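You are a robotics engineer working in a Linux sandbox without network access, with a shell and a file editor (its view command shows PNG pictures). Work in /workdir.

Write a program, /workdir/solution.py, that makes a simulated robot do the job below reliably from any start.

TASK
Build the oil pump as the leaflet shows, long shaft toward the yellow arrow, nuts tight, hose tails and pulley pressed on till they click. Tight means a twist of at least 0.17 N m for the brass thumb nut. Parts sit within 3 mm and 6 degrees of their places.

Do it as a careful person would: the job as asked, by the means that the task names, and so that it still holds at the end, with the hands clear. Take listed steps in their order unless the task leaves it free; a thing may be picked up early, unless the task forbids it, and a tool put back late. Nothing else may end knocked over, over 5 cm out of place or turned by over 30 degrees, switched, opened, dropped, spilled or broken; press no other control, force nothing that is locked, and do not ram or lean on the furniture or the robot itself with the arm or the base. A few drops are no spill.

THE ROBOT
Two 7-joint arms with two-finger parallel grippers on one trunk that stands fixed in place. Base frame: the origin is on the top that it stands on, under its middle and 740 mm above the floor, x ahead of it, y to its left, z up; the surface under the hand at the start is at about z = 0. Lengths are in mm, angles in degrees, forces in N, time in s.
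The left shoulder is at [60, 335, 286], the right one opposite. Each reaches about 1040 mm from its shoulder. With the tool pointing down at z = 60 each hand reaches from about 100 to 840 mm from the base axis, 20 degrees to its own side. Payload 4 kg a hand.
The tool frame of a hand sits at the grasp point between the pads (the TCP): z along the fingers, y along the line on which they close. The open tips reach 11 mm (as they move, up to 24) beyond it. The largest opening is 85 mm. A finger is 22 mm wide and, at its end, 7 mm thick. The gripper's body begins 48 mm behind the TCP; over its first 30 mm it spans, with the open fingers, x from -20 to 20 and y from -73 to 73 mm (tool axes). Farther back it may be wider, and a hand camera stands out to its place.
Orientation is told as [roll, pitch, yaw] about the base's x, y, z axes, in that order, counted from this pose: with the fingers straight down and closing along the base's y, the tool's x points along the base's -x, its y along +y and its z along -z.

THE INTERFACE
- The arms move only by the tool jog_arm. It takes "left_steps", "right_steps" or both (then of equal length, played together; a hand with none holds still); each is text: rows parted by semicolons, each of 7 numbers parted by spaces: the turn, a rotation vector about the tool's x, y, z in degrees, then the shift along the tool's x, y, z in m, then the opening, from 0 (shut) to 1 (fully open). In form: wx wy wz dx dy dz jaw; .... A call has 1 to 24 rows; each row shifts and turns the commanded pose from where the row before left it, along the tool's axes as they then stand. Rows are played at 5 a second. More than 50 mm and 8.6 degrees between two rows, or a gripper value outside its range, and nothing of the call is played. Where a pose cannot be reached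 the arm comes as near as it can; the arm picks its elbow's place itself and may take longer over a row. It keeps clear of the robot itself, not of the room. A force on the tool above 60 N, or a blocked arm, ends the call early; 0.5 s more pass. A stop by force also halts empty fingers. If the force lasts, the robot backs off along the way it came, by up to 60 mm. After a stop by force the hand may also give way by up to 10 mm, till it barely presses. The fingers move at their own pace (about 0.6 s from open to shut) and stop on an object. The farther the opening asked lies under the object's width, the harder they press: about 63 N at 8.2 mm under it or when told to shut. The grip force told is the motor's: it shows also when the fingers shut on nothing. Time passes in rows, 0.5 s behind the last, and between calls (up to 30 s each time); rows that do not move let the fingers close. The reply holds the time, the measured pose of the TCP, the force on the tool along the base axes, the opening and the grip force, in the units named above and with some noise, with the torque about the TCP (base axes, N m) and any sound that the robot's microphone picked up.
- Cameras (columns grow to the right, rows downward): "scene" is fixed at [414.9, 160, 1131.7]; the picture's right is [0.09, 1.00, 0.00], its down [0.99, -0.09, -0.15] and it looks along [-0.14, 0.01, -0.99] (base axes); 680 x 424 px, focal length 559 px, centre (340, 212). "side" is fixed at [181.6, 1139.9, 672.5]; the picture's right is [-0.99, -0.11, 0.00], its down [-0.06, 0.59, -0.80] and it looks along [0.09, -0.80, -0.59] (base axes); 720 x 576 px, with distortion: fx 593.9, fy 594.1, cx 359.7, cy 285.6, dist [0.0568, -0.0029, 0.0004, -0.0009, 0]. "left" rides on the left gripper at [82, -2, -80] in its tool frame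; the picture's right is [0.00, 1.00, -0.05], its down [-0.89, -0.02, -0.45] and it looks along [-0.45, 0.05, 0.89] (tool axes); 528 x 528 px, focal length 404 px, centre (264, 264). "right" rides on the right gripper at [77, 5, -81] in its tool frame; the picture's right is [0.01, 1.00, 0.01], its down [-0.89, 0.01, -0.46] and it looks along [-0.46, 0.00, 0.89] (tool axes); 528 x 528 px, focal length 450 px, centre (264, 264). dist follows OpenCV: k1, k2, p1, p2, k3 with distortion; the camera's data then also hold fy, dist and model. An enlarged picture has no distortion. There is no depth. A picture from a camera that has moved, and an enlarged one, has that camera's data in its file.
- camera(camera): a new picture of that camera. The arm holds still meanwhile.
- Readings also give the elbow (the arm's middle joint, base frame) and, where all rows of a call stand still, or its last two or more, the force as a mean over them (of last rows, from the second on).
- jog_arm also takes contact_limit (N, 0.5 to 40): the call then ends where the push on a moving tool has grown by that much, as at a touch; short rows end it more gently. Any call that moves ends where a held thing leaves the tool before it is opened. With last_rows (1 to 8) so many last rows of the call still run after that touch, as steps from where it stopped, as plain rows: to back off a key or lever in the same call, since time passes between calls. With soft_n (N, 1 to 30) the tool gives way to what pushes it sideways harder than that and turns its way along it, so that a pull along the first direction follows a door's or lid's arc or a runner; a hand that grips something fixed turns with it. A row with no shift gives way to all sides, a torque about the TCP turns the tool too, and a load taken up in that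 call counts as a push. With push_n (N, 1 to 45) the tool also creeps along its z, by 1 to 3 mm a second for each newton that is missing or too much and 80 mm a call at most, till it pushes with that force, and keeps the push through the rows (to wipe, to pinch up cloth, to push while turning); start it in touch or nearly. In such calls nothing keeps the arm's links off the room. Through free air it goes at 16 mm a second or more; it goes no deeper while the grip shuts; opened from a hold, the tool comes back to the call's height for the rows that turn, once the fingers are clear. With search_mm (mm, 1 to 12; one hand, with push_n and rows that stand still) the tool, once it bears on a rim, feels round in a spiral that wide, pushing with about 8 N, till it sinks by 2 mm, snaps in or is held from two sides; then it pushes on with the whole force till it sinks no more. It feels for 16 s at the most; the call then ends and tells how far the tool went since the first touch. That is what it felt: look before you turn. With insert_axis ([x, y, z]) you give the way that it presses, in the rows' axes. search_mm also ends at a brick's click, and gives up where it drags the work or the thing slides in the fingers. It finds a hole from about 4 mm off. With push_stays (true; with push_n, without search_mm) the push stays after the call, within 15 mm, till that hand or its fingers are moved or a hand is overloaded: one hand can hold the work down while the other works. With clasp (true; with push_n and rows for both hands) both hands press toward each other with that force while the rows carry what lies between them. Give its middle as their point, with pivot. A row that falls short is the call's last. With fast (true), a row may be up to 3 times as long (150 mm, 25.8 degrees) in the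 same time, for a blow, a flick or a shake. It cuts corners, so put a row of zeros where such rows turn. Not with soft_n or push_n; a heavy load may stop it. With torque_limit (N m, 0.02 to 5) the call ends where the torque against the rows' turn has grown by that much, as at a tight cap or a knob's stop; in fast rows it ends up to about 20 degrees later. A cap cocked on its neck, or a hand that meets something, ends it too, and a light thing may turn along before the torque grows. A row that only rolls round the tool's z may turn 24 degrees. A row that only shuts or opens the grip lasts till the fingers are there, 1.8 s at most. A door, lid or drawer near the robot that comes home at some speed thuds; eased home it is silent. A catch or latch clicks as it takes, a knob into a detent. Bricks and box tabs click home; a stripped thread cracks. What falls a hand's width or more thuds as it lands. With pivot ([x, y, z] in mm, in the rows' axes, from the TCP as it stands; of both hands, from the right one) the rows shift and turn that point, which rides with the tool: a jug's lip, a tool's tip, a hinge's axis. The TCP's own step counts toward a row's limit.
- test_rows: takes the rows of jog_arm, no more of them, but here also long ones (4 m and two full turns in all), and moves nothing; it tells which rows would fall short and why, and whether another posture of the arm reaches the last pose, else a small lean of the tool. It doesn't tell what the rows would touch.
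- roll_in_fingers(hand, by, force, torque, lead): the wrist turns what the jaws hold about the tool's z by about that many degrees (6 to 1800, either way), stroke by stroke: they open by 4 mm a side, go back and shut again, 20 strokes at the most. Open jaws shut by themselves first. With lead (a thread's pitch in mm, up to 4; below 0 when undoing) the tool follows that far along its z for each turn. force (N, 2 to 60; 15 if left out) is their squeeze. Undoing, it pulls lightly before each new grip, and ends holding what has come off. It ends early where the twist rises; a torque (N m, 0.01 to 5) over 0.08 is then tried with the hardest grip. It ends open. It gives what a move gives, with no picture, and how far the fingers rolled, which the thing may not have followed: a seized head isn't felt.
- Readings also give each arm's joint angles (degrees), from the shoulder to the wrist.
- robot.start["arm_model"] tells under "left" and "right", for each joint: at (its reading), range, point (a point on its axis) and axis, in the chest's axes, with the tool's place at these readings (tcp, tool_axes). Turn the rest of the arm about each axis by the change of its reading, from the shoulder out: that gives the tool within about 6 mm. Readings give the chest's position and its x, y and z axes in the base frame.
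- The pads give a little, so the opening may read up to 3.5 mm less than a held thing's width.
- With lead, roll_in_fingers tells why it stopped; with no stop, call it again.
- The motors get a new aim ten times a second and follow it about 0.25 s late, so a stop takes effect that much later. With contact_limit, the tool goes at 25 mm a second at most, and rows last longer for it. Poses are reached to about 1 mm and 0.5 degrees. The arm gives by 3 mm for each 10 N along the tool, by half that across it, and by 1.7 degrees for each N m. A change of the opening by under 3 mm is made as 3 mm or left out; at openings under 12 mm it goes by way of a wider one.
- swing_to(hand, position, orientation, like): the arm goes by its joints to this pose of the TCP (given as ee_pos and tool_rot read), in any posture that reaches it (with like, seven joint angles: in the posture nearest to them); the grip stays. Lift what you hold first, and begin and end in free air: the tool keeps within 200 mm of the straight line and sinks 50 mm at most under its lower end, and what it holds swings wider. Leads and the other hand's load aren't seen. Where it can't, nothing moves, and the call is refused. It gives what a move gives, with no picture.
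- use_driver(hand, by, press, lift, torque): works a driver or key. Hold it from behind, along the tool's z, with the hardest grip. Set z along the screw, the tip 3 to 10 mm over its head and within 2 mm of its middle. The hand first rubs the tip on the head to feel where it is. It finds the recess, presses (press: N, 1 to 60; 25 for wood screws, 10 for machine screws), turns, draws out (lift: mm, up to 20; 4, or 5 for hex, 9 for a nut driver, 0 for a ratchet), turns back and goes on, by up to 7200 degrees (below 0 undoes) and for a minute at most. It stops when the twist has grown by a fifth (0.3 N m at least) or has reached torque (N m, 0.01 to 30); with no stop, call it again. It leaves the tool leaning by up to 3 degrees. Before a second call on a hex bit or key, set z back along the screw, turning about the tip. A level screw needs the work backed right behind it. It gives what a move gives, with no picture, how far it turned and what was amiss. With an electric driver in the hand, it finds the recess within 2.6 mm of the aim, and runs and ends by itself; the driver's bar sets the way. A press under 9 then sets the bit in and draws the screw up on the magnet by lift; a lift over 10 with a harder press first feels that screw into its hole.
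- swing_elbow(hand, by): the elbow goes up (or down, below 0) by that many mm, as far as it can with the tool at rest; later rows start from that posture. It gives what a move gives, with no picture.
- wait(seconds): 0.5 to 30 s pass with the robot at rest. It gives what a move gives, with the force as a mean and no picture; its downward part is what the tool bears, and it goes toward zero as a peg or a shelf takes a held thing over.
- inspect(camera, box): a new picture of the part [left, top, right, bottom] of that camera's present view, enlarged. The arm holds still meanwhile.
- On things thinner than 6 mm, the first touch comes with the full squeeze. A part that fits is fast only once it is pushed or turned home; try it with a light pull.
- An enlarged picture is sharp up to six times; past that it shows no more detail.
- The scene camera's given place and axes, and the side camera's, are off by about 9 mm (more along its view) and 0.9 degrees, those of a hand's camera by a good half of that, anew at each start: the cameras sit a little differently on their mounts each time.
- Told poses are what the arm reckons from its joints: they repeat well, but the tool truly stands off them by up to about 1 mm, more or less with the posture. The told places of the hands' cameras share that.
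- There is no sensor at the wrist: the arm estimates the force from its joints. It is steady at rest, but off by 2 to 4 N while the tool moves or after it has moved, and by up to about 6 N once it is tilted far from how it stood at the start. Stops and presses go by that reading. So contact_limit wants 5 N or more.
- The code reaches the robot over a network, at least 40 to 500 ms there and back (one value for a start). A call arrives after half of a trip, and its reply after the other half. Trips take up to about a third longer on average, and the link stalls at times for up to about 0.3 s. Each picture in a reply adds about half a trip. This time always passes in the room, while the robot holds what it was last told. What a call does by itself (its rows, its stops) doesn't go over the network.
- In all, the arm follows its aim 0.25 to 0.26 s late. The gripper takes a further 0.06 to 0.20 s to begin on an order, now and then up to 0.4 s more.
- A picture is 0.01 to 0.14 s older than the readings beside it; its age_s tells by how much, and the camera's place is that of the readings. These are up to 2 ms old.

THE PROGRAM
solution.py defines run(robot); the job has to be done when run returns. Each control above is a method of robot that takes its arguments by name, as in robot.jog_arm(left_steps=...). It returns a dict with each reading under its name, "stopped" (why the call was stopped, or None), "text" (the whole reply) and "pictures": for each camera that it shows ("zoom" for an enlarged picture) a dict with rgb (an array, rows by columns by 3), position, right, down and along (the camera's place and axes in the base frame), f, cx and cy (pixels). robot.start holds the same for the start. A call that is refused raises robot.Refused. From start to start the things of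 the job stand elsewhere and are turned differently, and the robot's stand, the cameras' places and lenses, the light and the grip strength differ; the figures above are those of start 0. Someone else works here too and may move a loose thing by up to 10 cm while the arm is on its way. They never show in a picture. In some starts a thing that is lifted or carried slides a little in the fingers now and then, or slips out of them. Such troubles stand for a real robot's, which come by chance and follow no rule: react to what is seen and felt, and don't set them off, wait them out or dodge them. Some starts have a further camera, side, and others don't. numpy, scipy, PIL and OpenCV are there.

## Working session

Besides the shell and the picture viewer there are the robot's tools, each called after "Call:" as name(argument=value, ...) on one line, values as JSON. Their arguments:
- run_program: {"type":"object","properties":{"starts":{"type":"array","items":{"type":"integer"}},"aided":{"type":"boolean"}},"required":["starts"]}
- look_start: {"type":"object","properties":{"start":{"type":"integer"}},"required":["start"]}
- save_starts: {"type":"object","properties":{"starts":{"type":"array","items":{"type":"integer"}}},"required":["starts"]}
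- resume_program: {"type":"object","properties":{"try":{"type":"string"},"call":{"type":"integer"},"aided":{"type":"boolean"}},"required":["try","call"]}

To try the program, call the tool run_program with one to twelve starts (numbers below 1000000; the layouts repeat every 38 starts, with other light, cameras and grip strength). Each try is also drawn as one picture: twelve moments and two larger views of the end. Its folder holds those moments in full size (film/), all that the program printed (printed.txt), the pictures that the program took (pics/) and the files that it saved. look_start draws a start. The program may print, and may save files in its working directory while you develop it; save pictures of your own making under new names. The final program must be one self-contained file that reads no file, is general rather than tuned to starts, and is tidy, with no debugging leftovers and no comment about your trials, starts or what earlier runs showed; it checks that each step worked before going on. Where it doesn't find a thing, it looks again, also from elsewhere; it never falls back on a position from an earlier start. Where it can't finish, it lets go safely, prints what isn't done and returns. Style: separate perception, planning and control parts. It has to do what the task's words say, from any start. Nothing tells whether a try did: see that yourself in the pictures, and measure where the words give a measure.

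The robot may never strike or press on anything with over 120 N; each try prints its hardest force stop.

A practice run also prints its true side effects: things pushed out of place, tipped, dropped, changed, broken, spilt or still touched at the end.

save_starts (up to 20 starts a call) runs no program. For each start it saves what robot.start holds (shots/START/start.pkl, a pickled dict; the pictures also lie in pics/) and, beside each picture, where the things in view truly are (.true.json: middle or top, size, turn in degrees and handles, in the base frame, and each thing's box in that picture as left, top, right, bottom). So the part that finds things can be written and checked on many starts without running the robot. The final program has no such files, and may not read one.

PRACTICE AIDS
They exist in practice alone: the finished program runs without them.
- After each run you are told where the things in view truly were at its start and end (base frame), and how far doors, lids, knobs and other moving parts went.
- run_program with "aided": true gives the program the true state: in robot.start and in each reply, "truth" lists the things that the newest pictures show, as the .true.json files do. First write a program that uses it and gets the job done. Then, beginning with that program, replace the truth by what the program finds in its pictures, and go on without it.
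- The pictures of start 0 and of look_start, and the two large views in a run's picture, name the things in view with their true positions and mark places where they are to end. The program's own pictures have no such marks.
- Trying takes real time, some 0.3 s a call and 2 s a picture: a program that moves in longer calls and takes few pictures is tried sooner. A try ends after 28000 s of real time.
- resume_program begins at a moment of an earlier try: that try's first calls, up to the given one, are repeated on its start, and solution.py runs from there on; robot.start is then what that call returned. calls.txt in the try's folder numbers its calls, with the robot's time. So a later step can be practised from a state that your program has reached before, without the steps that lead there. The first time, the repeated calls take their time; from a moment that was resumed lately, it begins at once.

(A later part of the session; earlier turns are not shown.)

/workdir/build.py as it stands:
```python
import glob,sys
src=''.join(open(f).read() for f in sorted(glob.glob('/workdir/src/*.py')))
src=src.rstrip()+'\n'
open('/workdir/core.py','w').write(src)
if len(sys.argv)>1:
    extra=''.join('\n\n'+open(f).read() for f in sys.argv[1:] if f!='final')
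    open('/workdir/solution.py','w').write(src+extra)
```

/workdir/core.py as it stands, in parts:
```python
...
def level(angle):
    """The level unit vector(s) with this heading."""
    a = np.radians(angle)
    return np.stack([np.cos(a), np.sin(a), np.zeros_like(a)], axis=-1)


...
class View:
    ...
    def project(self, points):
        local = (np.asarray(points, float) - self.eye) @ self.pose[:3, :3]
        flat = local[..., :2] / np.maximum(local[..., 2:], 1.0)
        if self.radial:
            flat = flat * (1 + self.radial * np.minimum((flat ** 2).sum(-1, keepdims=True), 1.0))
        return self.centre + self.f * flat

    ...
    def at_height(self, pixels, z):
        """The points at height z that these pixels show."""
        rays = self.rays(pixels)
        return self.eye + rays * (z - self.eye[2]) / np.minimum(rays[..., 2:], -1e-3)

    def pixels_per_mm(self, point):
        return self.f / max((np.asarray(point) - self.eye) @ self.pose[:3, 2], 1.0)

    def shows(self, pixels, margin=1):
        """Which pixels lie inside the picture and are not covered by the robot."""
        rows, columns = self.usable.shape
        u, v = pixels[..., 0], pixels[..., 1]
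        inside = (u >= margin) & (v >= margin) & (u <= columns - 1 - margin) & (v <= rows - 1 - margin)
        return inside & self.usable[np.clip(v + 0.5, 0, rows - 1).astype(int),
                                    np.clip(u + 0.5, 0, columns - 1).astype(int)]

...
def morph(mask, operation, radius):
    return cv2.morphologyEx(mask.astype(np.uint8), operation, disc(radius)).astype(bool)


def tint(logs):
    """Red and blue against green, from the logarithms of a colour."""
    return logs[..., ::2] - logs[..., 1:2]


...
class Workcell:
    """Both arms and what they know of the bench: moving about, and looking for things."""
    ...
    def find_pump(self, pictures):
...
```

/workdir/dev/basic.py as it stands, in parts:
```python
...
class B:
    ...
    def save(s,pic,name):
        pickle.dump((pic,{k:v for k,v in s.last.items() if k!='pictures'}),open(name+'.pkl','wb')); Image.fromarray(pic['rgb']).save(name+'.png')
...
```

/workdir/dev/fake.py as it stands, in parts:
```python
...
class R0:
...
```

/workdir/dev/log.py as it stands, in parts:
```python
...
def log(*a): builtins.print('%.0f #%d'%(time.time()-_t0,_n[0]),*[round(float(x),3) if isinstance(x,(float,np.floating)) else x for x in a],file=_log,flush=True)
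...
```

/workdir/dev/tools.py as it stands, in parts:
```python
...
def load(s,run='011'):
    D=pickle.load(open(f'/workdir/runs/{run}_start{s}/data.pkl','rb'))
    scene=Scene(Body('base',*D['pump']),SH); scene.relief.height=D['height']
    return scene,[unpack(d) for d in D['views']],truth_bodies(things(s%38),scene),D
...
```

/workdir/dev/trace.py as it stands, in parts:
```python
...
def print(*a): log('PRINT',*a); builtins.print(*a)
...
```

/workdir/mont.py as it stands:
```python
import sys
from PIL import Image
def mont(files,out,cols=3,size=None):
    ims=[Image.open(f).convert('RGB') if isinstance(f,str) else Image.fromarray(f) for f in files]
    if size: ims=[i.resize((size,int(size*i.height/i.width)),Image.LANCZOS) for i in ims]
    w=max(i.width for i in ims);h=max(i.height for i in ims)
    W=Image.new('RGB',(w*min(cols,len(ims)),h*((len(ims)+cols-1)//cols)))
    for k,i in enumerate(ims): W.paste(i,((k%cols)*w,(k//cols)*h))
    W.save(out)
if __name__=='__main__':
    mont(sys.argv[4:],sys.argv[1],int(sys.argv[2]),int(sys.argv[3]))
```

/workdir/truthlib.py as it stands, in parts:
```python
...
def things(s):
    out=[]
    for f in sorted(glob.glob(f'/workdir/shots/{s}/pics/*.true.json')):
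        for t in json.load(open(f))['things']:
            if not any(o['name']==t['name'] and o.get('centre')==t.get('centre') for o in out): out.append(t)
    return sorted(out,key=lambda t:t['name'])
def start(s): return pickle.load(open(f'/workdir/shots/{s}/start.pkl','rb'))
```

```bash
cd /workdir; cat src/40_kin.py src/45_path.py; cat truthlib.py dev/fake.py dev/q11.py dev/q12.py dev/log.py dev/trace.py dev/stress.py; cat hl.sh lg.sh m.py
```

```text
# ======================================================================================
# Planning
# ======================================================================================

COLUMN, UPPER_ARM = 9, 17      # an arm's spheres up to these cover its column, and its upper arm and elbow


class Kinematics:
    """One arm's chain: roll and pitch joints by turns, straight up when all read zero."""

    def __init__(self, start, hand):
        model = start["arm_model"][hand]
        chest = pose(start["chest position"], np.array(start["chest axes"], float).T)
        points = apply(chest, model["point"])
        axes = unit(np.array(model["axis"], float) @ chest[:3, :3].T)
        undo = np.eye(4)
        self.points, self.axes = np.zeros((7, 3)), np.zeros((7, 3))
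        for k, reading in enumerate(model["at"]):
            self.points[k], self.axes[k] = apply(undo, points[k]), undo[:3, :3] @ axes[k]
            undo = undo @ self._about(points[k], axes[k], -reading)
        self.tool = undo @ chest @ pose(model["tcp"], np.array(model["tool_axes"], float).T)
        self.limits = np.array(model["range"], float)
        self.signs = np.sign([axis[1 if k % 2 else 2] for k, axis in enumerate(self.axes)])
        self.shoulder = np.array([*self.points[0, :2], self.points[1, 2]])
        self.upper, self.fore = np.diff(self.points[[1, 3, 5], 2])
        self.hand = self.tool[2, 3] - self.points[5, 2]
        self.sideways = self.points[5, 1] - self.points[0, 1]

    @staticmethod
    def _about(point, axis, angle):
        rotation = turn(axis * angle)
        return pose(point - rotation @ point, rotation)

    def forward(self, joints):
        """The tool's pose, and a point on each joint's axis, and the axes."""
        frame, points, axes = np.eye(4), [], []
        for point, axis, angle in zip(self.points, self.axes, joints):
            points.append(apply(frame, point))
            axes.append(frame[:3, :3] @ axis)
            frame = frame @ self._about(point, axis, angle)
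        return frame @ self.tool, np.array(points), np.array(axes)

    def posture(self, tool):
        """Joint angles with the elbow up for a tool pose; the stretched arm's if it is too far."""
        wrist = tool[:3, 3] - self.hand * tool[:3, 2] - self.shoulder
        out = np.sqrt(max(wrist[0] ** 2 + wrist[1] ** 2 - self.sideways ** 2, 1.0))
        swing = heading(wrist) - np.degrees(np.arctan2(self.sideways, out))
        cosine = (out ** 2 + wrist[2] ** 2 - self.upper ** 2 - self.fore ** 2) / (2 * self.upper * self.fore)
        bend = np.arccos(np.clip(cosine, -1, 1))
        lean = np.arctan2(out, wrist[2]) - np.arctan2(self.fore * np.sin(bend), self.upper + self.fore * np.cos(bend))
        forearm = turn(Z * swing) @ turn(Y * np.degrees(lean + bend))
        rest = forearm.T @ tool[:3, :3] @ self.tool[:3, :3].T
        roll, pitch = heading(rest[:, 2]), np.degrees(np.arccos(np.clip(rest[2, 2], -1, 1)))
        spin = heading([-rest[2, 0], rest[2, 1]])
        if abs(roll) > 125:
            roll, pitch, spin = roll + 180, -pitch, spin + 180
        return wrap(self.signs * np.array([swing, np.degrees(lean), 0, np.degrees(bend), roll, pitch, spin]))

    def margin(self, joints):
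        """Degrees to spare at the tightest joint; the rolls need room for the elbow's drift."""
        below = joints - self.limits[:, 0] - (10, 5, 10, 16, 20, 6, 22)
        above = self.limits[:, 1] - joints - (10, 5, 10, 4, 20, 6, 22)
        return min(below.min(), above.min())

    def overreach(self, joints):
        """By how many degrees the elbow is too straight, or the wrist too bent."""
        return max(self.limits[3, 0] + 10 - joints[3], abs(joints[5]) + 4 - self.limits[5, 1])

    def trespass(self, tool):
        """How near the hand and the forearm come to the axis of the other arm's column."""
        wrist = apply(tool, (0, 0, -self.hand))
        points = np.vstack([np.linspace(self.shoulder, wrist, 9), apply(tool, [(40, 0, -100), (0, 0, -45)])])
        return np.linalg.norm((points - self.shoulder * (1, -1, 1))[:, :2], axis=1).min()

    def follow(self, joints, tools):
        """The postures that the least joint motion gives along a path of tool poses."""
        postures = []
        for goal in tools:
            for _ in range(2):
                tool, points, axes = self.forward(joints)
                jacobian = np.vstack([np.cross(axes, tool[:3, 3] - points).T / 1000, axes.T])
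                error = np.r_[(goal[:3, 3] - tool[:3, 3]) / 1000,
                              np.radians(turn_vector(goal[:3, :3] @ tool[:3, :3].T))]
                step = jacobian.T @ np.linalg.solve(jacobian @ jacobian.T + 1e-5 * np.eye(6), error)
                joints = joints + np.degrees(step)
            postures.append(joints)
        return postures

    def keeps_elbow_up(self, joints, tools):
        postures = np.array(self.follow(joints, tools))
        inside = (postures > self.limits[:, 0] + 3) & (postures < self.limits[:, 1] - 3)
        return inside.all() and abs(postures[:, 2]).max() < 40 and abs(postures[-1, 2]) < 25

    def spheres(self, joints):
        """Centres and radii of spheres that cover the arm from its foot to the fingertips."""
        tool, points, _ = self.forward(joints)
        corners = [self.shoulder * (1, 1, 0), self.shoulder, points[3], points[5], apply(tool, (0, 0, -150))]
        links = [np.linspace(a, b, n, endpoint=False) for a, b, n in zip(corners, corners[1:], (6, 8, 6, 3))]
        hand = apply(tool, [(20, 0, -150), (70, 0, -100), (0, 0, -90), (0, 0, -45), (0, 0, 0)])
        return np.vstack(links + [hand]), np.r_[np.full(23, 52.0), 65, 32, 72, 72, 50]


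ROW_MM, ROW_DEGREES = 46.0, 8.4
HOVER = 90.0              # how far behind a grasp the hand stops to look


def straight(a, b, step=ROW_MM):
    """Poses from a (left out) to b, one for each row."""
    distance, angle = gap(a, b)
    count = max(1, int(np.ceil(max(distance / step, angle / ROW_DEGREES))))
    return [blend(a, b, k / count) for k in range(1, count + 1)]


def paced(poses):
    """Resamples a dense path into rows, with a short last one to settle on."""
    cost = np.cumsum([0] + [max(d / ROW_MM, a / ROW_DEGREES) + 1e-6
                            for d, a in map(gap, poses, poses[1:])])
    ease = min(0.3, cost[-1] / 2)
    marks = np.r_[np.linspace(0, cost[-1] - ease, int(np.ceil(cost[-1] - ease)) + 1)[1:], cost[-1]]
    places = np.interp(marks, cost, np.arange(len(poses)))
    steps = np.minimum(places.astype(int), len(poses) - 2)
    return [blend(poses[k], poses[k + 1], place - k) for k, place in zip(steps, places)]


def raised(tool, height):
    return shifted(tool, Z * max(0.0, height - tool[2, 3]))


def nearest_on(path, tool):
    between = [blend(a, b, share) for a, b in itertools.pairwise(path) for share in np.linspace(0, 1, 21)]
    return min(between, key=lambda other: np.hypot(*gap(other, tool)))


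def bearing_down(kinematics, tool, lead):
    """The aim, so many mm lower, with which a tool presses straight down: the arm gives outward as well as up."""
    outward = (tool[:3, 3] - kinematics.shoulder) * (1, 1, 0)
    return shifted(tool, -lead * (Z + outward / max(1100.0, np.linalg.norm(outward) / 0.42)))


def transit(kinematics, joints, start, goal, height, tuck=0.0):
    """A path that rises to `height`, swings round the shoulder with the elbow up, and sinks onto the goal.

    Halfway it is drawn toward the shoulder by the share `tuck` of its reach beyond the folded arm's.
    """
    first, last = raised(start, height), raised(goal, height)
    begin, end = kinematics.posture(first), kinematics.posture(last)
    if begin[5] * joints[5] < 0:
        begin = begin * (1, 1, 1, 1, 1, -1, 1) + (0, 0, 0, 0, 180, 0, 180)
    begin = joints + wrap(begin - joints)
    offsets = [inverse(kinematics.forward(q)[0]) @ p for q, p in ((begin, first), (end, last))]
    middle = []
    for share in np.linspace(0, 1, 3 + int(np.abs(end - begin).max() / 8)):
        tool = kinematics.forward(begin + share * (end - begin))[0] @ blend(*offsets, share)
        line = first[2, 3] + share * (last[2, 3] - first[2, 3])
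        outward = (tool[:3, 3] - kinematics.shoulder) * (1, 1, 0)
        inward = tuck * np.sin(np.pi * share) * max(0.0, np.linalg.norm(outward) - 290)
        middle.append(shifted(raised(tool, line), -inward * unit(outward)))
    return paced([start] + middle + [goal])


def swing_stages(kinematics, joints, path, height):
    """Poses along a path, so close that swings from one to the next stay near it."""
    tools = [raised(tool, height) for tool in path]
    points = np.array([tool[:3, 3] for tool in tools])
    for count in range(1, 6):
        stages = [tools[max(0, len(tools) * k // count - 1)] for k in range(1, count + 1)]
        pairs = list(itertools.pairwise([joints] + [kinematics.posture(stage) for stage in stages]))
        halfway = [kinematics.forward((a + b) / 2)[0][:3, 3] for a, b in pairs]
        strays = [np.linalg.norm(points - point, axis=1).min() for point in halfway]
        if max(abs(a[0] - b[0]) for a, b in pairs) < 90 and max(strays[count > 1:]) < 40:
            break
    return stages


import json,glob,pickle
def things(s):
    out=[]
    for f in sorted(glob.glob(f'/workdir/shots/{s}/pics/*.true.json')):
        for t in json.load(open(f))['things']:
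            if not any(o['name']==t['name'] and o.get('centre')==t.get('centre') for o in out): out.append(t)
    return sorted(out,key=lambda t:t['name'])
def start(s): return pickle.load(open(f'/workdir/shots/{s}/start.pkl','rb'))
# kinematic stand-in: exercises planning code offline
import sys; sys.path.insert(0,'/workdir'); sys.path.insert(0,'/workdir/dev')
from tools import *
from truthlib import *
class R0:
    Refused=KeyError
    def __init__(s,n): s.start=start(n)
if __name__=='__main__':
  for n in range(38):
    t=time.time(); c=Workcell(R0(n))
    try: c.find_pump()
    except AttributeError: print(n,'needs look'); continue
    o=[]
    for a in c.arms.values():
        tp=touch_pose(c.scene,a.kinematics,8.)
        ps=calibration_poses(c.scene,a.kinematics)
        o.append((None if tp is None else round(angle_between(tp[:3,2],-Z)),[(round(float(reach_cost(a.kinematics,p)),0),round(c.scene.crowding(a.kinematics,a.kinematics.posture(p)))) for p in ps]))
    print(n,c.scene.pump.pose[:2,3],o,round(time.time()-t,1))
def staged(s):
    c=Assembly(R0(s)); scene,V,T,D=load(s); c.scene=scene; scene.loose=T
    for v in V:
        bare=bare_bench(v,scene.relief.likely_bench(scene.bench)); scene.relief.carve(v,bare|v.cover([scene.pump]+T,12)&v.usable,scene.bench,2)
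    for a in c.arms.values(): a.pump_pose=scene.pump.pose
    c.search=lambda *a:None; c.V=V
    return c
def B(t): return Body(t[0],t[1],t[2],t[3])
def put_state(c,S):
    sc=c.scene=Scene(B(S['pump']),[a.kinematics.shoulder for a in c.arms.values()]) if c.scene is None else c.scene
    sc.pump=B(S['pump']); sc.loose=[B(t) for t in S['loose']]; sc.upset=set(S['upset']); sc.fitted={}
    for (k,p),f in S['fitted'].items(): sc.build_in(k,p,sc.seat(k,p,yaw=heading(f[:,0])))
def restore(run,n):
    """the job as it was at the last part begun at or before call n"""
    d=f'/workdir/runs/{run}/'; r=R0.__new__(R0); r.start=pickle.load(open(d+'start.pkl','rb')); c=Assembly(r)
    f=[f for f in sorted(glob.glob(d+'s[0-9]*.pkl'),key=num) if num(f)<=n][-1]; S=pickle.load(open(f,'rb'))
    if 'centre' in S: c.scene=Scene(Body('base',S['centre'],.96),[a.kinematics.shoulder for a in c.arms.values()])
    else:
        for a in c.arms.values(): a.move=lambda *x:None; a.look=lambda a=a:a.lens
        c.find_pump(r.start['pictures'])
    put_state(c,S); c.scene.relief.height=S['height'].astype(float); c.scene.relief.bench=S['bench']
    for h,v in S['arms'].items(): vars(c.arms[h]).update(v); c.arms[h].aim=c.arms[h].pose
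    c.last_used=c.arms[S['last']]; c.search=lambda *a:None
    return c
def num(f): return int(f.split('/')[-1][1:].split('_')[0])
def kept(run,tag): return [(num(f),pickle.load(open(f,'rb'))) for f in sorted(glob.glob(f'/workdir/runs/{run}/k*_{tag}.pkl'),key=num)]
from fake import *
run=sys.argv[1]; K=[num(f) for f in glob.glob(f"/workdir/runs/{run}/k*watch.pkl")]; ims=[]
for n in map(int,sys.argv[2:]):
    h=pickle.load(open("/workdir/runs/%s/k%03d_watch.pkl"%(run,min(K,key=lambda k:abs(k-n))),"rb"))["height"]; im=cv2.applyColorMap((h/2).astype(np.uint8),cv2.COLORMAP_TURBO)[...,::-1].copy()
    for p in((779,-76),(727,594),(737,197),(60,335),(60,-335),(0,0)): cv2.circle(im,((p[1]+1100)//10,(p[0]+250)//10),1,(255,255,255),-1)
    ims.append(cv2.resize(im,None,fx=3,fy=3,interpolation=0))
from PIL import Image
Image.fromarray(np.hstack(ims)).save('/workdir/v/a.png')
from fake import *
run=sys.argv[1]; c=restore(run,999); K=dict(kept(run,'watch'))
om=Finder.merit
def merit(f,body,mask,mirrors,others):
    r=om(f,body,mask,mirrors,others)
    if body.kind==sys.argv[2]:
        v=f.view; patch=v.cover([body])&v.usable
        print('  ',body.middle.round(),'tilt %.0f score %.2f filled %.2f expl %.2f shown %.2f merit %.2f'%(angle_between(body.axis,Z),body.score,mask[patch].mean(),mask[patch].sum()/mask.sum(),f.shown(body),r))
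    return r
Finder.merit=merit; ims=[]
for n in map(int,sys.argv[3:]):
    d=K[n]; put_state(c,d); c.scene.relief.height=d['height'].astype(float); v=unpack(d['view']); print(n)
    F=Finder(v,bare_bench(v,c.scene.relief.likely_bench(c.scene.bench)),c.scene); F.update()
    im=draw(v,c.scene.loose); im[F.masks[[f.material for f in FAMILIES if sys.argv[2] in f.kinds][0]],2]=255; im[F.bare,1]=255; ims.append(cv2.resize(im,(450,450),interpolation=3))
from PIL import Image
Image.fromarray(np.hstack(ims)).save('/workdir/v/a.png')
import pickle,time,builtins,os,traceback
from PIL import Image
np.set_printoptions(suppress=True,precision=2,linewidth=200)
_calls=open('calls.pkl','wb'); _log=open('log.txt','w'); _t0=time.time(); _n=[0]
def log(*a): builtins.print('%.0f #%d'%(time.time()-_t0,_n[0]),*[round(float(x),3) if isinstance(x,(float,np.floating)) else x for x in a],file=_log,flush=True)
def snap(tag,v,bodies=(),others=()):
    im=v.rgb.copy()
    for b,col in zip(bodies,itertools.cycle([(255,0,0),(0,90,255),(255,0,255),(0,255,255)])):
        rows=visible_edges(b,v,[o for o in list(others)+list(bodies) if o is not b])
        for u in v.project(b.world(rows[:,:3])): cv2.circle(im,(int(round(u[0]*16)),int(round(u[1]*16))),18,col,-1,cv2.LINE_AA,4)
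    Image.fromarray(im).save('d%03d_%s.jpg'%(_n[0],tag.replace(' ','')),quality=88)
class Spy:
    def __init__(s,r): s.r=r; s.start=r.start; s.Refused=r.Refused; s.truth={}; s.last=None
    def __getattr__(s,name):
        f=getattr(s.r,name)
        def g(**k):
            _n[0]+=1
            try: r=f(**k)
            except Exception as e: log('REFUSED',name,str(e)[:300]); raise
            s.last=r; pickle.dump((_n[0],name,k,{a:b for a,b in r.items() if a not in('pictures','truth')}),_calls); _calls.flush()
            if name not in('camera','inspect','wait'):
                h=k.get('hand') or ('left' if 'left_steps' in k else 'right')
                rest=[l for l in r['text'].split('\n') if l and 'joints allow' not in l and not l.startswith(('left_','right_','t:','chest')) and l not in (r['stopped'] or '')]
                if h+'_ee_pos' in r: log('  ',name[:4],h[0],k.get(h+'_steps','').count(';')+1,{a:b for a,b in k.items() if 'steps' not in a and a not in('hand','insert_axis')} or '','t',r['t'],r[h+'_ee_pos'],r[h+'_tool_rot'],'F',r[h+'_force'],'M',r[h+'_moment'],'o',r[h+'_opening'],r[h+'_finger_force'],'q3',r[h+'_joint angles'][2],(r['stopped'] or '').replace('the force on the tool changed by as much as was asked; the commanded pose now lies on the rows\' line, as far along as the tool got','TOUCH').replace('; the commanded pose is now the measured one',' =M'),' | '.join(rest)[:400])
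                else: log(name,r['text'][:300])
            return r
        return g
def pack(v): return dict(rgb=cv2.imencode('.png',v.rgb)[1],f=v.f,centre=v.centre,told=v.told,pose=v.pose,usable=np.packbits(v.usable))
def pb(b): return (b.kind,b.pose,b.scale,b.score)
def keep(tag,v,**k): pickle.dump(dict(view=pack(v),**k),open('k%03d_%s.pkl'%(_n[0],tag.replace(' ','')),'wb'))
JOB=[None]
def hook(owner,name,before=None,after=None):
    g=owner if isinstance(owner,dict) else None; f=g[name] if g else getattr(owner,name)
    def w(*a,**k):
        t=time.time()
        try: before and before(*a,**k)
        except Exception: log('HOOK',traceback.format_exc())
        r=f(*a,**k)
        try: after and after(r,*a,**k)
        except Exception: log('HOOK',traceback.format_exc())
        return r
    if g: g[name]=w
    else: setattr(owner,name,w)
G=globals()
def rel(a,b): d=inverse(a)@b; return d[:3,3],turn_vector(d[:3,:3])
def st(): s=JOB[0].scene; return dict(pump=pb(s.pump),loose=[pb(b) for b in s.loose],fitted=dict(s.fitted),upset=set(s.upset))
def _rec(r,b,v,o): log('recognise',b.kind,'->',r.kind,r.middle-b.middle,'ang',gap(r.pose,b.pose)[1],'tilt',angle_between(r.axis,Z),'score',r.score); snap(b.kind+'_loose',v,[r],o); keep('loose',v,b=pb(b),r=pb(r),**st())
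hook(G,'recognise',after=_rec)
def _held(r,b,v,o,tool,slid):
    log('held',slid,(r.middle-b.middle)@tool[:3,:3],turn_vector(r.pose[:3,:3]@b.pose[:3,:3].T)@tool[:3,:3],'score',r.score); snap(b.kind+'_held',v,[r],o); keep('held',v,b=pb(b),r=pb(r),tool=tool,**st())
hook(G,'measure_held',after=_held)
def _pump(r,p,v,o): log('pump',p.local(r.pose[:3,3]),'score',r.score); snap('pump',v,[r],o)
hook(G,'measure_pump',after=_pump)
def _seat(r,b,v,o): log('seated',b.kind,*rel(b.pose,r.pose),'score',r.score); snap(b.kind+'_seat',v,[r],o); keep('seat',v,b=pb(b),r=pb(r),**st())
hook(G,'measure_seated',after=_seat)
hook(Finder,'update',before=lambda f:keep('watch',f.view,height=f.scene.relief.height.astype(np.int16),**st()),after=lambda r,f:(log('found',[(b.kind[:2],*b.middle[:2].round().astype(int).tolist()) for b in f.scene.loose]),snap('watch',f.view,f.scene.loose)))
hook(Workcell,'calibrate',after=lambda r,c,a,s:log('calibrated',a.hand,c.scene.pump.pose[:3,3],heading(c.scene.pump.pose[:,0]),c.scene.pump.scale,c.scene.pump.score))
def _fit(j,kind,place):
    log('=====',kind,place)
    arms={h:{k:v for k,v in vars(a).items() if k not in('robot','kinematics','lens','load')} for h,a in j.arms.items()}
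    pickle.dump(dict(arms=arms,last=j.last_used.hand,height=j.scene.relief.height.astype(np.int16),bench=j.scene.relief.bench,n=_n[0],**st()),open('s%03d_%s.pkl'%(_n[0],kind.replace(' ','')),'wb'))
hook(Assembly,'fit',before=_fit)
hook(Handling,'choose',after=lambda r,j,k,p:log('chosen',r[1].arm.hand,'cost',r[1].cost,'direct',r[1].direct,'open',r[1].opening,'width',r[1].width,'tilt',angle_between(r[1].tool[:3,2],-Z),r[0].middle))
hook(Assembly,'lower_in',after=lambda r,j,a,*_:log('lowered',r,j.scene.pump.local(a.held().pose[:3,3])))
hook(Assembly,'press_on',after=lambda r,*_:log('felt rise',r))
hook(Handling,'drag_free',before=lambda *_:log('DRAG'))
hook(Handling,'put_down',before=lambda *_:log('put down'))
def print(*a): log('PRINT',*a); builtins.print(*a)
def run(robot):
    try:
        pickle.dump(robot.start,open('start.pkl','wb'))
        robot=Spy(robot); job=JOB[0]=Assembly(robot)
        try: job.build(); print('The oil pump is built.')
        except (Setback,robot.Refused) as e: print('Stopped:',e,len(job.unfinished()))
        job.clear_hands()
    except Exception: log(traceback.format_exc()); builtins.print('CRASH')
_rng=np.random.default_rng(); _due=[False]; _travel=Arm.travel
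def travel(self,route):
    if self.load and _due[0] and gap(self.pose,route.goal)[0]>80:
        _due[0]=False
        path=transit(self.kinematics,self.joints,self.aim,route.goal,route.height,route.tuck)
        k=int(np.clip(_rng.integers(2,9),1,max(1,len(path)-5))); path=[self.aim]+path[:k+2]; rows=[]
        for i,(a,b) in enumerate(itertools.pairwise(path)):
            s=inverse(a)@b; rows.append(' '.join('%.6f'%x for x in(*turn_vector(s[:3,:3]),*s[:3,3]/1000,0 if i<k else min(1,(self.load.width+22)/85))))
        log('STRESS drop',self.load.body.kind,path[k][:3,3])
        self.call('jog_arm',path,**{self.hand+'_steps':'; '.join(rows)})
        self.grip(min(85,self.load.width+22)); self.grip(0)
    return _travel(self,route)
Arm.travel=travel
_fit0=Assembly.fit
def fit(self,kind,place):
    _due[0]=True
    try: _fit0(self,kind,place)
    except Setback as e:
        print('GAVE UP',kind,e); self.clear_hands(); self.scene.build_in(kind,place,self.scene.seat(kind,place))
Assembly.fit=fit
def print(*a):
    log('PRINT',*a)
    if 'Trying' not in a[0]: builtins.print(*a)
#!/bin/bash
# high-level log lines
grep '^[0-9]* #' runs/$1/log.txt | grep -v '^[0-9]* #[0-9]*    ' | grep -v -e HOOK -e ' found ' | cut -d' ' -f2- | tr -s ' ' | sed -e 's/\[ /[/g' -e 's/ \]/]/g' -e 's/score/s/' | cut -c1-${2:-150}
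#!/bin/bash
# lg.sh run_dir from to  -> log lines by call number
awk -v a=$2 -v b=$3 '{n=substr($2,2)+0; if ($2 ~ /^#/ && n>=a && n<=b) {$1=""; print}}' runs/$1/log.txt | grep -v HOOK | sed -e 's/, /,/g' -e "s/'//g" -e 's/ q3 [-0-9.]*//' -e 's/contact_limit/cl/' | cut -c1-${4:-330}
import sys,glob
from mont import mont
from PIL import Image
import numpy as np
fs=[f for a in sys.argv[3:] for f in sorted(glob.glob('runs/'+a))]
print(fs if len(fs)<5 else len(fs))
mont([np.array(Image.open(f).convert('RGB')) for f in fs],'v/a.png',int(sys.argv[1]),int(sys.argv[2]))
```

```bash
cd /workdir; cat dev/tools.py; ls runs; ls runs/020*46* | head -40; python3 - <<'E'
from truthlib import *
import json
for t in things(46): print({k:v for k,v in t.items()})
E
```

```text
import pickle,glob,sys,time
sys.path.insert(0,'/workdir')
from mont import mont
from core import *
import copy
np.set_printoptions(suppress=True,linewidth=200)
def moved(v,p):
    w=copy.copy(v); w.pose=p; return w
def draw(v,bodies,others=(),im=None,col=(255,0,0),up=1):
    im=cv2.resize(v.rgb,None,fx=up,fy=up,interpolation=cv2.INTER_CUBIC) if im is None else im
    for b in bodies:
        rows=visible_edges(b,v,[o for o in others if o is not b])
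        for u in (v.project(b.world(rows[:,:3]))+.5)*up-.5: cv2.circle(im,(int(round(u[0]*16)),int(round(u[1]*16))),14,col,-1,cv2.LINE_AA,4)
    return im
def all_rows(shape,eye):
    h=shape.hides; shape.hides=lambda p,e,g=0:np.zeros(len(p),bool)
    r=shape.outline(eye); shape.hides=h
    return r
def fit_dims(build,dims,pairs,pose_spread,reaches,sig=1.5,shared=None,quiet=False):
    """dims: dict; pairs: [(body,view)], each with own camera nudge (about the body)"""
    names=list(dims); d=np.array([dims[n] for n in names],float); d0=d.copy(); pairs=list(pairs); nd=len(d)
    acc=np.zeros((len(pairs),6)); ps=np.array(pose_spread,float)
    for reach in reaches:
        sh=build(**dict(zip(names,d))); shs=[build(**dict(zip(names,d+1e-4*e))) for e in np.eye(nd)]
        Js=[];O=[];M=[]
        for i,(b,v) in enumerate(pairs):
            b=Body(b.kind,b.pose,b.scale,0,sh); pairs[i]=(b,v)
            eye=b.local(v.eye); rows=all_rows(sh,eye); ok=~sh.hides(rows[:,:3],eye)&v.shows(v.project(b.world(rows[:,:3])),3)
            px,n=edge_pixels(b,v,rows[ok]); span=max(2,reach*v.pixels_per_mm(b.middle))
            o,s=edges_across(v,px,n,span); J=np.zeros((len(px),nd+6*len(pairs)))
            for k in range(nd):
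                r2=all_rows(shs[k],eye)
                if len(r2)==len(rows): J[:,k]=((v.project(b.world(r2[ok,:3]))-px)*n).sum(1)/1e-4*sig
            for k in range(6): J[:,nd+6*i+k]=((v.project(b.at(b.pose@nudge(np.eye(6)[k]*1e-3)).world(rows[ok,:3]))-px)*n).sum(1)/1e-3*ps[k]
            Js.append(J/span);O.append(o/span);M.append(clarity(s)*np.sqrt(s/(s[:,:1]+1e-6)))
        J=np.vstack(Js);O=np.vstack(O);M=np.vstack(M);ch=np.zeros(J.shape[1])
        for w in (.7,.55,.45,.35,.3,.25):
            W=M/(1+((O-(J@ch)[:,None])/w)**2)**2;p=W.argmax(1)[:,None];W=np.take_along_axis(W,p,1)[:,0]/(2*w)**2;T=np.take_along_axis(O,p,1)[:,0]
            ch=np.linalg.solve(J.T*W@J+np.eye(len(ch)),J.T@(W*T)-np.r_[(d-d0)/sig,(acc/ps).ravel()])
        d=d+ch[:nd]*sig; c=ch[nd:].reshape(-1,6)*ps; acc+=c
        sh=build(**dict(zip(names,d)))
        pairs=[(Body(b.kind,b.pose@nudge(x),b.scale,0,sh),v) for (b,v),x in zip(pairs,c)]
    if not quiet: print({n:round(float(x),2) for n,x in zip(names,d)},np.round([edge_support(b,v)[0] for b,v in pairs],2))
    return dict(zip(names,d)),pairs
from truthlib import *
def unpack(d):
    v=View.__new__(View); v.rgb=cv2.imdecode(d['rgb'],1); v.f=d['f']; v.centre=d['centre']; v.told=d['told']; v.pose=d['pose']; v.radial=0.; v._smooth={}
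    v.usable=np.unpackbits(d['usable'])[:v.rgb.shape[0]*v.rgb.shape[1]].reshape(v.rgb.shape[:2]).astype(bool); return v
def truth_bodies(T,scene):
    out=[]
    for t in T:
        kind=[k for k,p in PARTS.items() if p.name==t['name']]+(['block'] if t['name']=='parts block' else [])
        if not kind: continue
        k=kind[0]; R=turn(Z*(t['yaw']+(180 if k=='cover' else 0)))@turn(Y*t['tilt'])
        b=Body(k,pose(t['centre'],R)@pose(-SHAPES[k].middle*scene.pump.scale),scene.pump.scale)
        low=b.skin[:,2].min()-scene.bench
        out.append(resting(b,scene.bench+(0 if low<3 else 5 if k=='dowel' else 6*b.scale)))
    return out
SH=[np.array([60,335,286.]),np.array([60,-335,286.])]
def load(s,run='011'):
    D=pickle.load(open(f'/workdir/runs/{run}_start{s}/data.pkl','rb'))
    scene=Scene(Body('base',*D['pump']),SH); scene.relief.height=D['height']
    return scene,[unpack(d) for d in D['views']],truth_bodies(things(s%38),scene),D
S11=[2,3,5,10,11,13,18,19,24,25,34,36]
003_start0
004_start0
005_start0
006_start24
006_start3
006_start34
007_start0
008_start0
009_start0
009_start10
010_start18
010_start36
011_start10
011_start11
011_start13
011_start18
011_start19
011_start2
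011_start24
011_start25
011_start3
011_start34
011_start36
011_start5
012_start10
013_start10
014_start0
014_start1
014_start10
014_start4
015_start1
015_start7
016_start0
016_start13
017_start1
017_start13
017_start24
017_start4
018_start24
018_start34
018_start36
018_start4
019_start11
019_start18
019_start19
019_start2
019_start25
019_start3
019_start31
019_start5
020_start44
020_start46
020_start47
020_start50
calls.pkl
calls.txt
d051_watch.jpg
d059_watch.jpg
d069_watch.jpg
d079_watch.jpg
d086_watch.jpg
d088_bush_loose.jpg
d092_bush_held.jpg
d1010_watch.jpg
d1021_watch.jpg
d1034_watch.jpg
d1043_watch.jpg
d1051_watch.jpg
d1059_watch.jpg
d1067_watch.jpg
d106_watch.jpg
d1075_watch.jpg
d1083_watch.jpg
d108_bush_loose.jpg
d1092_watch.jpg
d1100_watch.jpg
d1108_watch.jpg
d1117_watch.jpg
d1125_watch.jpg
d112_bush_held.jpg
d1133_watch.jpg
d1141_watch.jpg
d1149_watch.jpg
d1158_watch.jpg
d115_bush_held.jpg
d1169_watch.jpg
d1179_watch.jpg
d117_pump.jpg
d1190_watch.jpg
d1200_watch.jpg
d1211_watch.jpg
d1223_watch.jpg
d122_bush_seat.jpg
d122_pump.jpg
{'name': 'belt pulley', 'centre': [402.0, -158.0, -1.0], 'size': [45.0, 45.0, 15.0], 'yaw': -75.0, 'tilt': 0, 'foot_top_z': [-9.0, 6.0], 'box': [34, 150, 77, 190]}
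{'name': 'brass thumb nut', 'centre': [88.0, 171.0, 1.0], 'size': [23.0, 23.0, 19.0], 'yaw': -180.0, 'tilt': 0, 'foot_top_z': [-9.0, 11.0]}
{'name': 'brass thumb nut', 'centre': [341.0, 300.0, 1.0], 'size': [23.0, 23.0, 19.0], 'yaw': -175.0, 'tilt': 0, 'foot_top_z': [-9.0, 11.0], 'box': [439, 120, 465, 144]}
{'name': 'brass thumb nut', 'centre': [470.0, -221.0, 1.0], 'size': [23.0, 23.0, 19.0], 'yaw': 166.0, 'tilt': 0, 'foot_top_z': [-9.0, 11.0], 'box': [6, 213, 30, 233]}
{'name': 'brass thumb nut', 'centre': [392.0, 45.0, 1.0], 'size': [23.0, 23.0, 19.0], 'yaw': -39.0, 'tilt': 0, 'foot_top_z': [-9.0, 11.0], 'box': [212, 159, 233, 181]}
{'name': 'bronze bush', 'centre': [459.0, 2.0, -2.0], 'size': [19.0, 19.0, 13.0], 'yaw': 157.0, 'tilt': 0, 'foot_top_z': [-9.0, 4.0], 'box': [183, 211, 199, 227]}
{'name': 'bronze bush', 'centre': [282.0, 325.0, -2.0], 'size': [19.0, 19.0, 13.0], 'yaw': 0.0, 'tilt': 0, 'foot_top_z': [-9.0, 4.0], 'box': [476, 63, 500, 83]}
{'name': 'dowel pin', 'centre': [285.0, -284.0, 16.0], 'size': [9.0, 9.0, 39.0], 'yaw': 24.0, 'tilt': 0, 'foot_top_z': [-3.0, 36.0]}
{'name': 'dowel pin', 'centre': [318.0, -309.0, 16.0], 'size': [9.0, 9.0, 39.0], 'yaw': -46.0, 'tilt': 0, 'foot_top_z': [-3.0, 36.0]}
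{'name': 'gear case', 'centre': [274.0, 155.0, 1.0], 'size': [113.0, 84.0, 19.0], 'yaw': -121.0, 'tilt': 0, 'foot_top_z': [-9.0, 10.0], 'handles': [[290.0, 120.0, 1.0]], 'box': [261, 0, 395, 125]}
{'name': 'hose tail', 'centre': [421.0, -282.0, -1.0], 'size': [16.0, 18.0, 39.0], 'yaw': 80.0, 'tilt': 96, 'foot_top_z': [-11.0, 9.0]}
{'name': 'hose tail', 'centre': [404.0, -50.0, -1.0], 'size': [16.0, 18.0, 39.0], 'yaw': 147.0, 'tilt': 96, 'foot_top_z': [-11.0, 9.0], 'box': [134, 159, 156, 191]}
{'name': 'jerrycan cap', 'centre': [645.0, -537.0, 181.0], 'size': [38.0, 38.0, 20.0], 'yaw': -80.0, 'tilt': 0, 'foot_top_z': [171.0, 191.0]}
{'name': 'long shaft gear', 'centre': [195.0, -3.0, 31.0], 'size': [40.0, 39.0, 80.0], 'yaw': 16.0, 'tilt': 0, 'foot_top_z': [-9.0, 71.0]}
{'name': 'pump cover', 'centre': [489.0, 250.0, 3.0], 'size': [113.0, 84.0, 24.0], 'yaw': -143.0, 'tilt': 0, 'foot_top_z': [-9.0, 15.0], 'box': [333, 197, 427, 292]}
{'name': 'short shaft gear', 'centre': [396.0, -421.0, 12.0], 'size': [40.0, 39.0, 43.0], 'yaw': -5.0, 'tilt': 0, 'foot_top_z': [-9.0, 34.0]}
```

```bash
cd /workdir; python3 build.py >/dev/null; cat > dev/w1.py <<'E'
# bare masks in start views
from fake import *
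ims=[]
for n in map(int,sys.argv[1:]):
    c=Workcell(R0(n))
    for a in c.arms.values(): a.move=lambda *x:None; a.look=lambda a=a:a.lens
    import core
    ob=core.bare_bench; got=[]
    def bb(v,*a):
        r=ob(v,*a); im=v.rgb.copy(); im[r,1]=np.minimum(255,im[r,1].astype(int)+70); got.append(im); return r
    core.bare_bench=bb
    c.find_pump(c.robot.start['pictures']); core.bare_bench=ob
    h=c.scene.relief.height; im=cv2.applyColorMap((h/2).astype(np.uint8),cv2.COLORMAP_TURBO)[...,::-1].copy()
    while len(got)<4: got.append(np.zeros((10,10,3),np.uint8))
    ims+=got+[im]
mont(ims,'/workdir/v/a.png',5,390)
E
cd dev; python3 w1.py 46 8 84; cat ../mont.py
```

```text
import sys
from PIL import Image
def mont(files,out,cols=3,size=None):
    ims=[Image.open(f).convert('RGB') if isinstance(f,str) else Image.fromarray(f) for f in files]
    if size: ims=[i.resize((size,int(size*i.height/i.width)),Image.LANCZOS) for i in ims]
    w=max(i.width for i in ims);h=max(i.height for i in ims)
    W=Image.new('RGB',(w*min(cols,len(ims)),h*((len(ims)+cols-1)//cols)))
    for k,i in enumerate(ims): W.paste(i,((k%cols)*w,(k//cols)*h))
    W.save(out)
if __name__=='__main__':
    mont(sys.argv[4:],sys.argv[1],int(sys.argv[2]),int(sys.argv[3]))
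```

View /workdir/v/a.png

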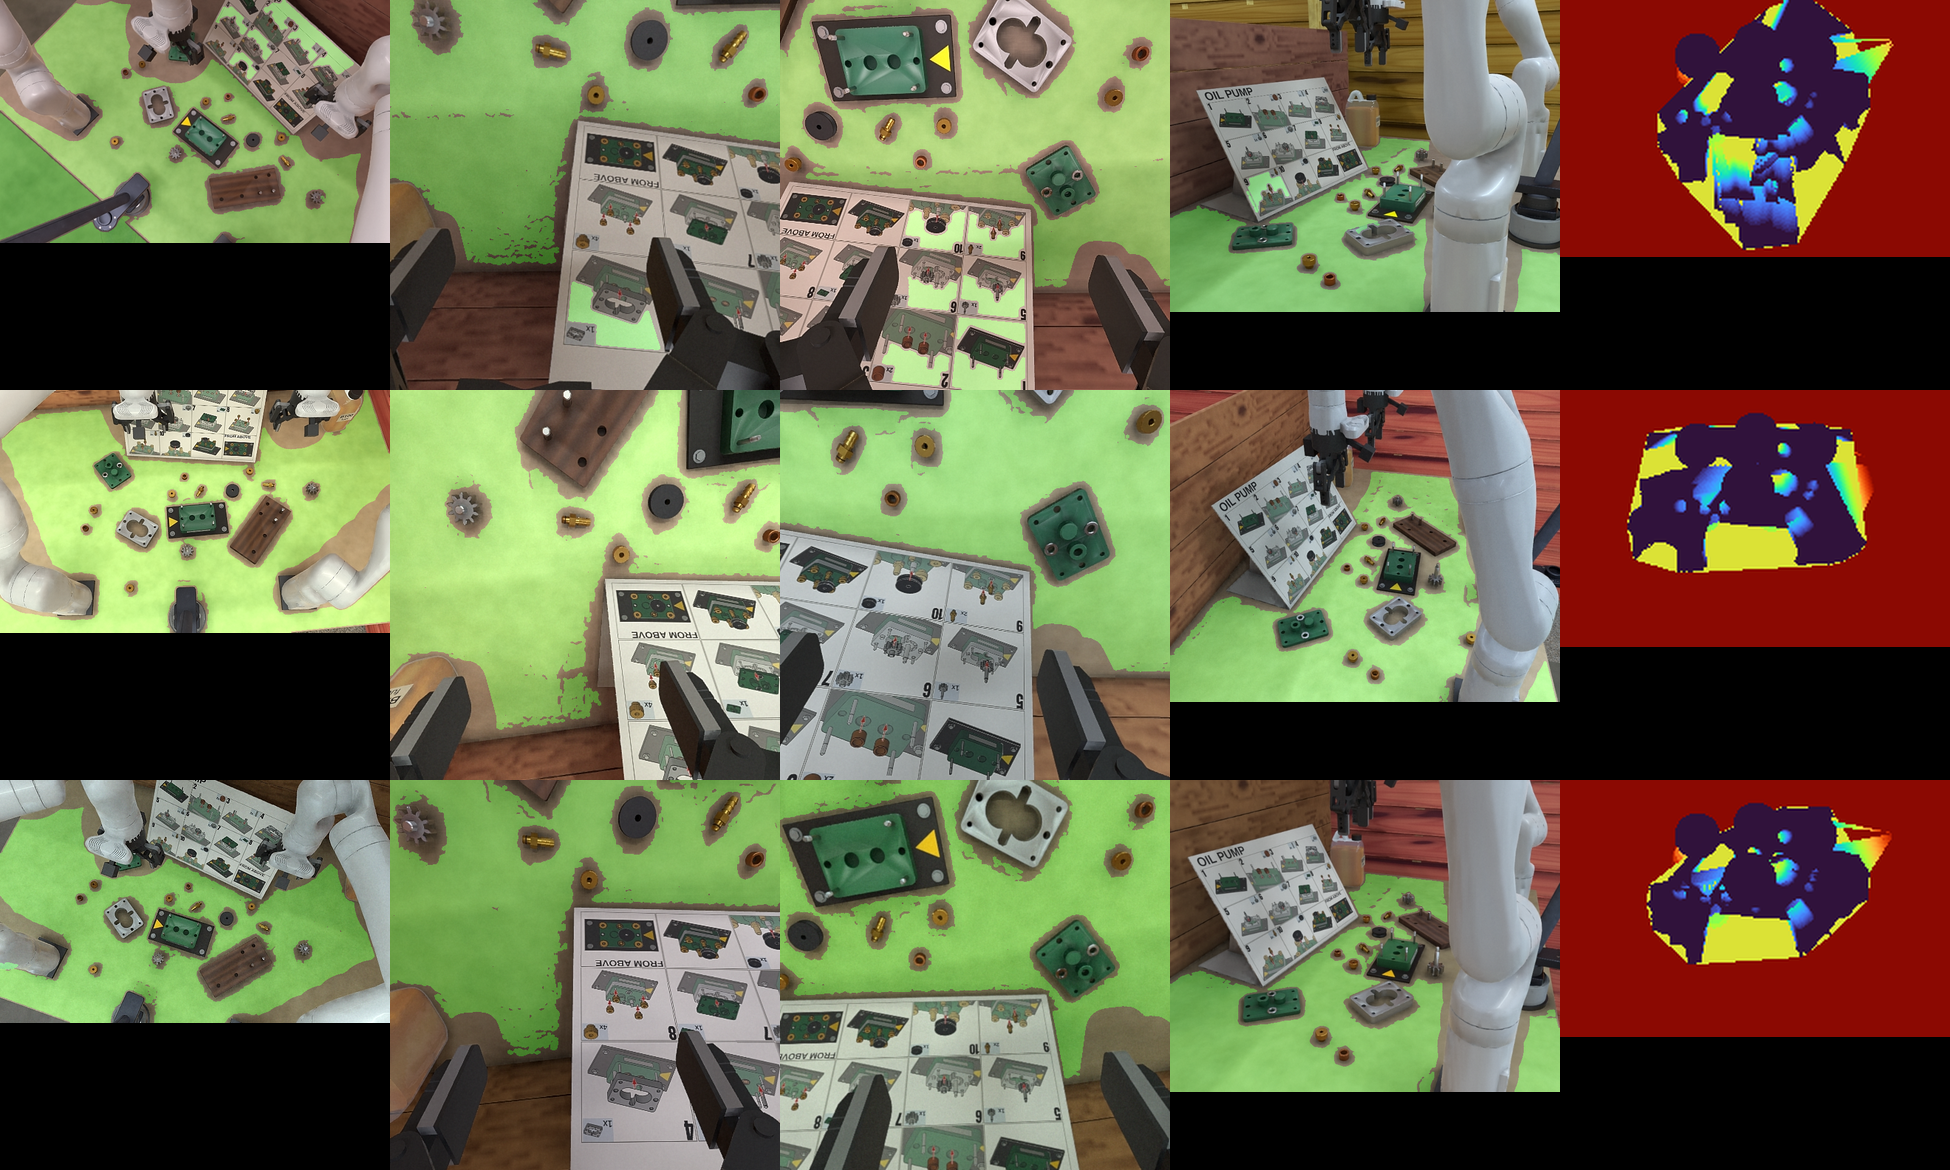

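```bash
cd /workdir; cat > dev/w2.py <<'E'
# features of even components in start views
from fake import *
import core
def leaflet(n):
    for m in [n]+[k for k in range(100) if k%38==n%38]:
        for t in things(m):
            if 'leaflet' in t['name']: return t
def comps(view,likely,L,z):
    logs = np.log(cv2.GaussianBlur(view.rgb.astype(np.float32), (0, 0), 1.3) + 10)
    slope = np.sqrt(sum(cv2.Sobel(logs, cv2.CV_32F, *order, scale=1 / 8) ** 2 for order in ((1, 0), (0, 1))).sum(-1))
    pixels = view.project(likely)
    u, v = np.rint(pixels[view.shows(pixels)]).astype(int).T
    if len(u) < 60: return []
    usual = np.median(logs[v, u], axis=0); t0=np.median(tint(logs[v, u]), axis=0); dt=tint(logs)-t0
    off = np.linalg.norm(dt, axis=-1)
    even = (slope < np.clip(3.5 * np.percentile(slope[v, u], 40), 0.025, 0.045)) & (off < 0.24)
    labels, count = ndimage.label(morph(even & view.usable, cv2.MORPH_OPEN, 2)); N=np.arange(count+1)
    area = np.bincount(labels.ravel()) / view.pixels_per_mm(likely[view.shows(pixels)].mean(0)) ** 2
    P=view.at_height(view.pixels(),z); c=np.array(L['centre']); a=level(L['yaw']); b=level(L['yaw']+90); b=b*np.sign(b@(c-likely.mean(0)))
    s,t=(P-c)@a,(P-c)@b
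    bad=((t>L['size'][1]/2+70)|((t>-L['size'][1]/2+40)&(abs(s)<L['size'][0]/2-40)))
    share=np.bincount(labels[v,u],minlength=count+1)/len(u)
    M=lambda x:ndimage.mean(x,labels,N)
    F=np.column_stack([M(bad),area,share,M(off),M(dt[...,0]),M(dt[...,1]),M(logs[...,1])-usual[1],M(slope)/np.median(slope[v,u]),np.full(count+1,t0[0]),np.full(count+1,t0[1])])
    return [f for f in F[1:] if f[1]>1500]
out=[]
for n in range(100):
    L=leaflet(n)
    if L is None: print('no leaflet',n); continue
    c=Workcell(R0(n))
    for a in c.arms.values(): a.move=lambda *x:None; a.look=lambda a=a:a.lens
    ob=core.bare_bench; k=[0]
    def bb(v,l):
        out.extend([n,k[0],*f] for f in comps(v,l,L,l[0,2])); k[0]+=1; return ob(v,l)
    core.bare_bench=bb
    c.find_pump(c.robot.start['pictures']); core.bare_bench=ob
np.save('/tmp/comps.npy',np.array(out))
E
cd dev; export OMP_NUM_THREADS=1; time python3 w2.py; python3 - <<'E'
import numpy as np
np.set_printoptions(suppress=True,precision=3,linewidth=200)
A=np.load('/tmp/comps.npy'); n,k,bad,area,share,off,dr,db,br,tex,r0,b0=A.T
kept=((off<.1)&(area>2500)&(abs(br)<np.where(area>4e4,.7,.35)))|(share>.25)
print(len(A),kept.sum(),(kept&(bad>.5)).sum(), 'starts',sorted(set(n[kept&(bad>.5)].astype(int))))
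print('main with bad',A[(share>.25)&(bad>.03)][:,:8])
import matplotlib
E
```

```text
no leaflet 1
no leaflet 6
no leaflet 10
no leaflet 14
no leaflet 27
no leaflet 31
no leaflet 39
no leaflet 44
no leaflet 48
no leaflet 52
no leaflet 65
no leaflet 69
no leaflet 77
no leaflet 82
no leaflet 86
no leaflet 90
2292 548 13 starts [np.int64(46), np.int64(54), np.int64(75), np.int64(81)]
main with bad [[    15.         2.         0.031 108139.365      1.         0.028      0.003     -0.002]
 [    16.         0.         0.041 584492.569      0.554      0.026      0.009      0.001]
 [    16.         2.         0.07  160967.907      0.998      0.019      0.01      -0.002]
 [    21.         1.         0.065 174124.371      0.966      0.044     -0.001      0.005]
 [    25.         0.         0.059 426728.018      0.653      0.018      0.003     -0.001]
 [    25.         2.         0.181 217223.163      0.995      0.018     -0.008      0.005]
 [    25.         3.         0.09  436488.56       0.856      0.023      0.003      0.   ]
 [    26.         3.         0.055 407444.634      0.504      0.036      0.009     -0.002]
 [    28.         3.         0.038 398752.14       0.769      0.02      -0.009      0.005]
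 [    29.         2.         0.072  88543.552      0.977      0.024      0.008     -0.01 ]
 [    29.         3.         0.053 187332.682      0.447      0.027     -0.001      0.006]
 [    32.         3.         0.03  457577.211      0.926      0.049      0.015     -0.008]
 [    37.         1.         0.075 140844.364      0.958      0.031      0.01       0.001]
 [    37.         3.         0.04  110651.321      0.403      0.032      0.021     -0.008]
 [    54.         2.         0.044 167784.071      0.965      0.019      0.008     -0.   ]
 [    59.         1.         0.041 188104.019      0.98       0.054      0.004      0.007]
 [    63.         1.         0.048 147288.884      0.969      0.03       0.         0.015]
 [    63.         2.         0.21  170250.162      0.994      0.03      -0.005      0.019]
 [    63.         3.         0.032 424925.539      0.884      0.029      0.007     -0.011]
 [    64.         2.         0.059 148836.664      1.         0.03       0.011     -0.019]
 [    75.         1.         0.043 132177.154      0.994      0.017      0.002     -0.   ]
 [    75.         3.         0.056 321955.877      0.502      0.022     -0.009      0.007]
 [    78.         2.         0.048 106333.566      1.         0.024     -0.         0.006]
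 [    92.         2.         0.056 172638.042      0.955      0.017      0.007      0.   ]
 [    97.         1.         0.074 171153.74       0.956      0.029      0.006      0.004]]
real	2m19.070s
user	2m10.538s
sys	0m3.205s
Traceback (most recent call last):
  File "<stdin>", line 7, in <module>
ModuleNotFoundError: No module named 'matplotlib'
```

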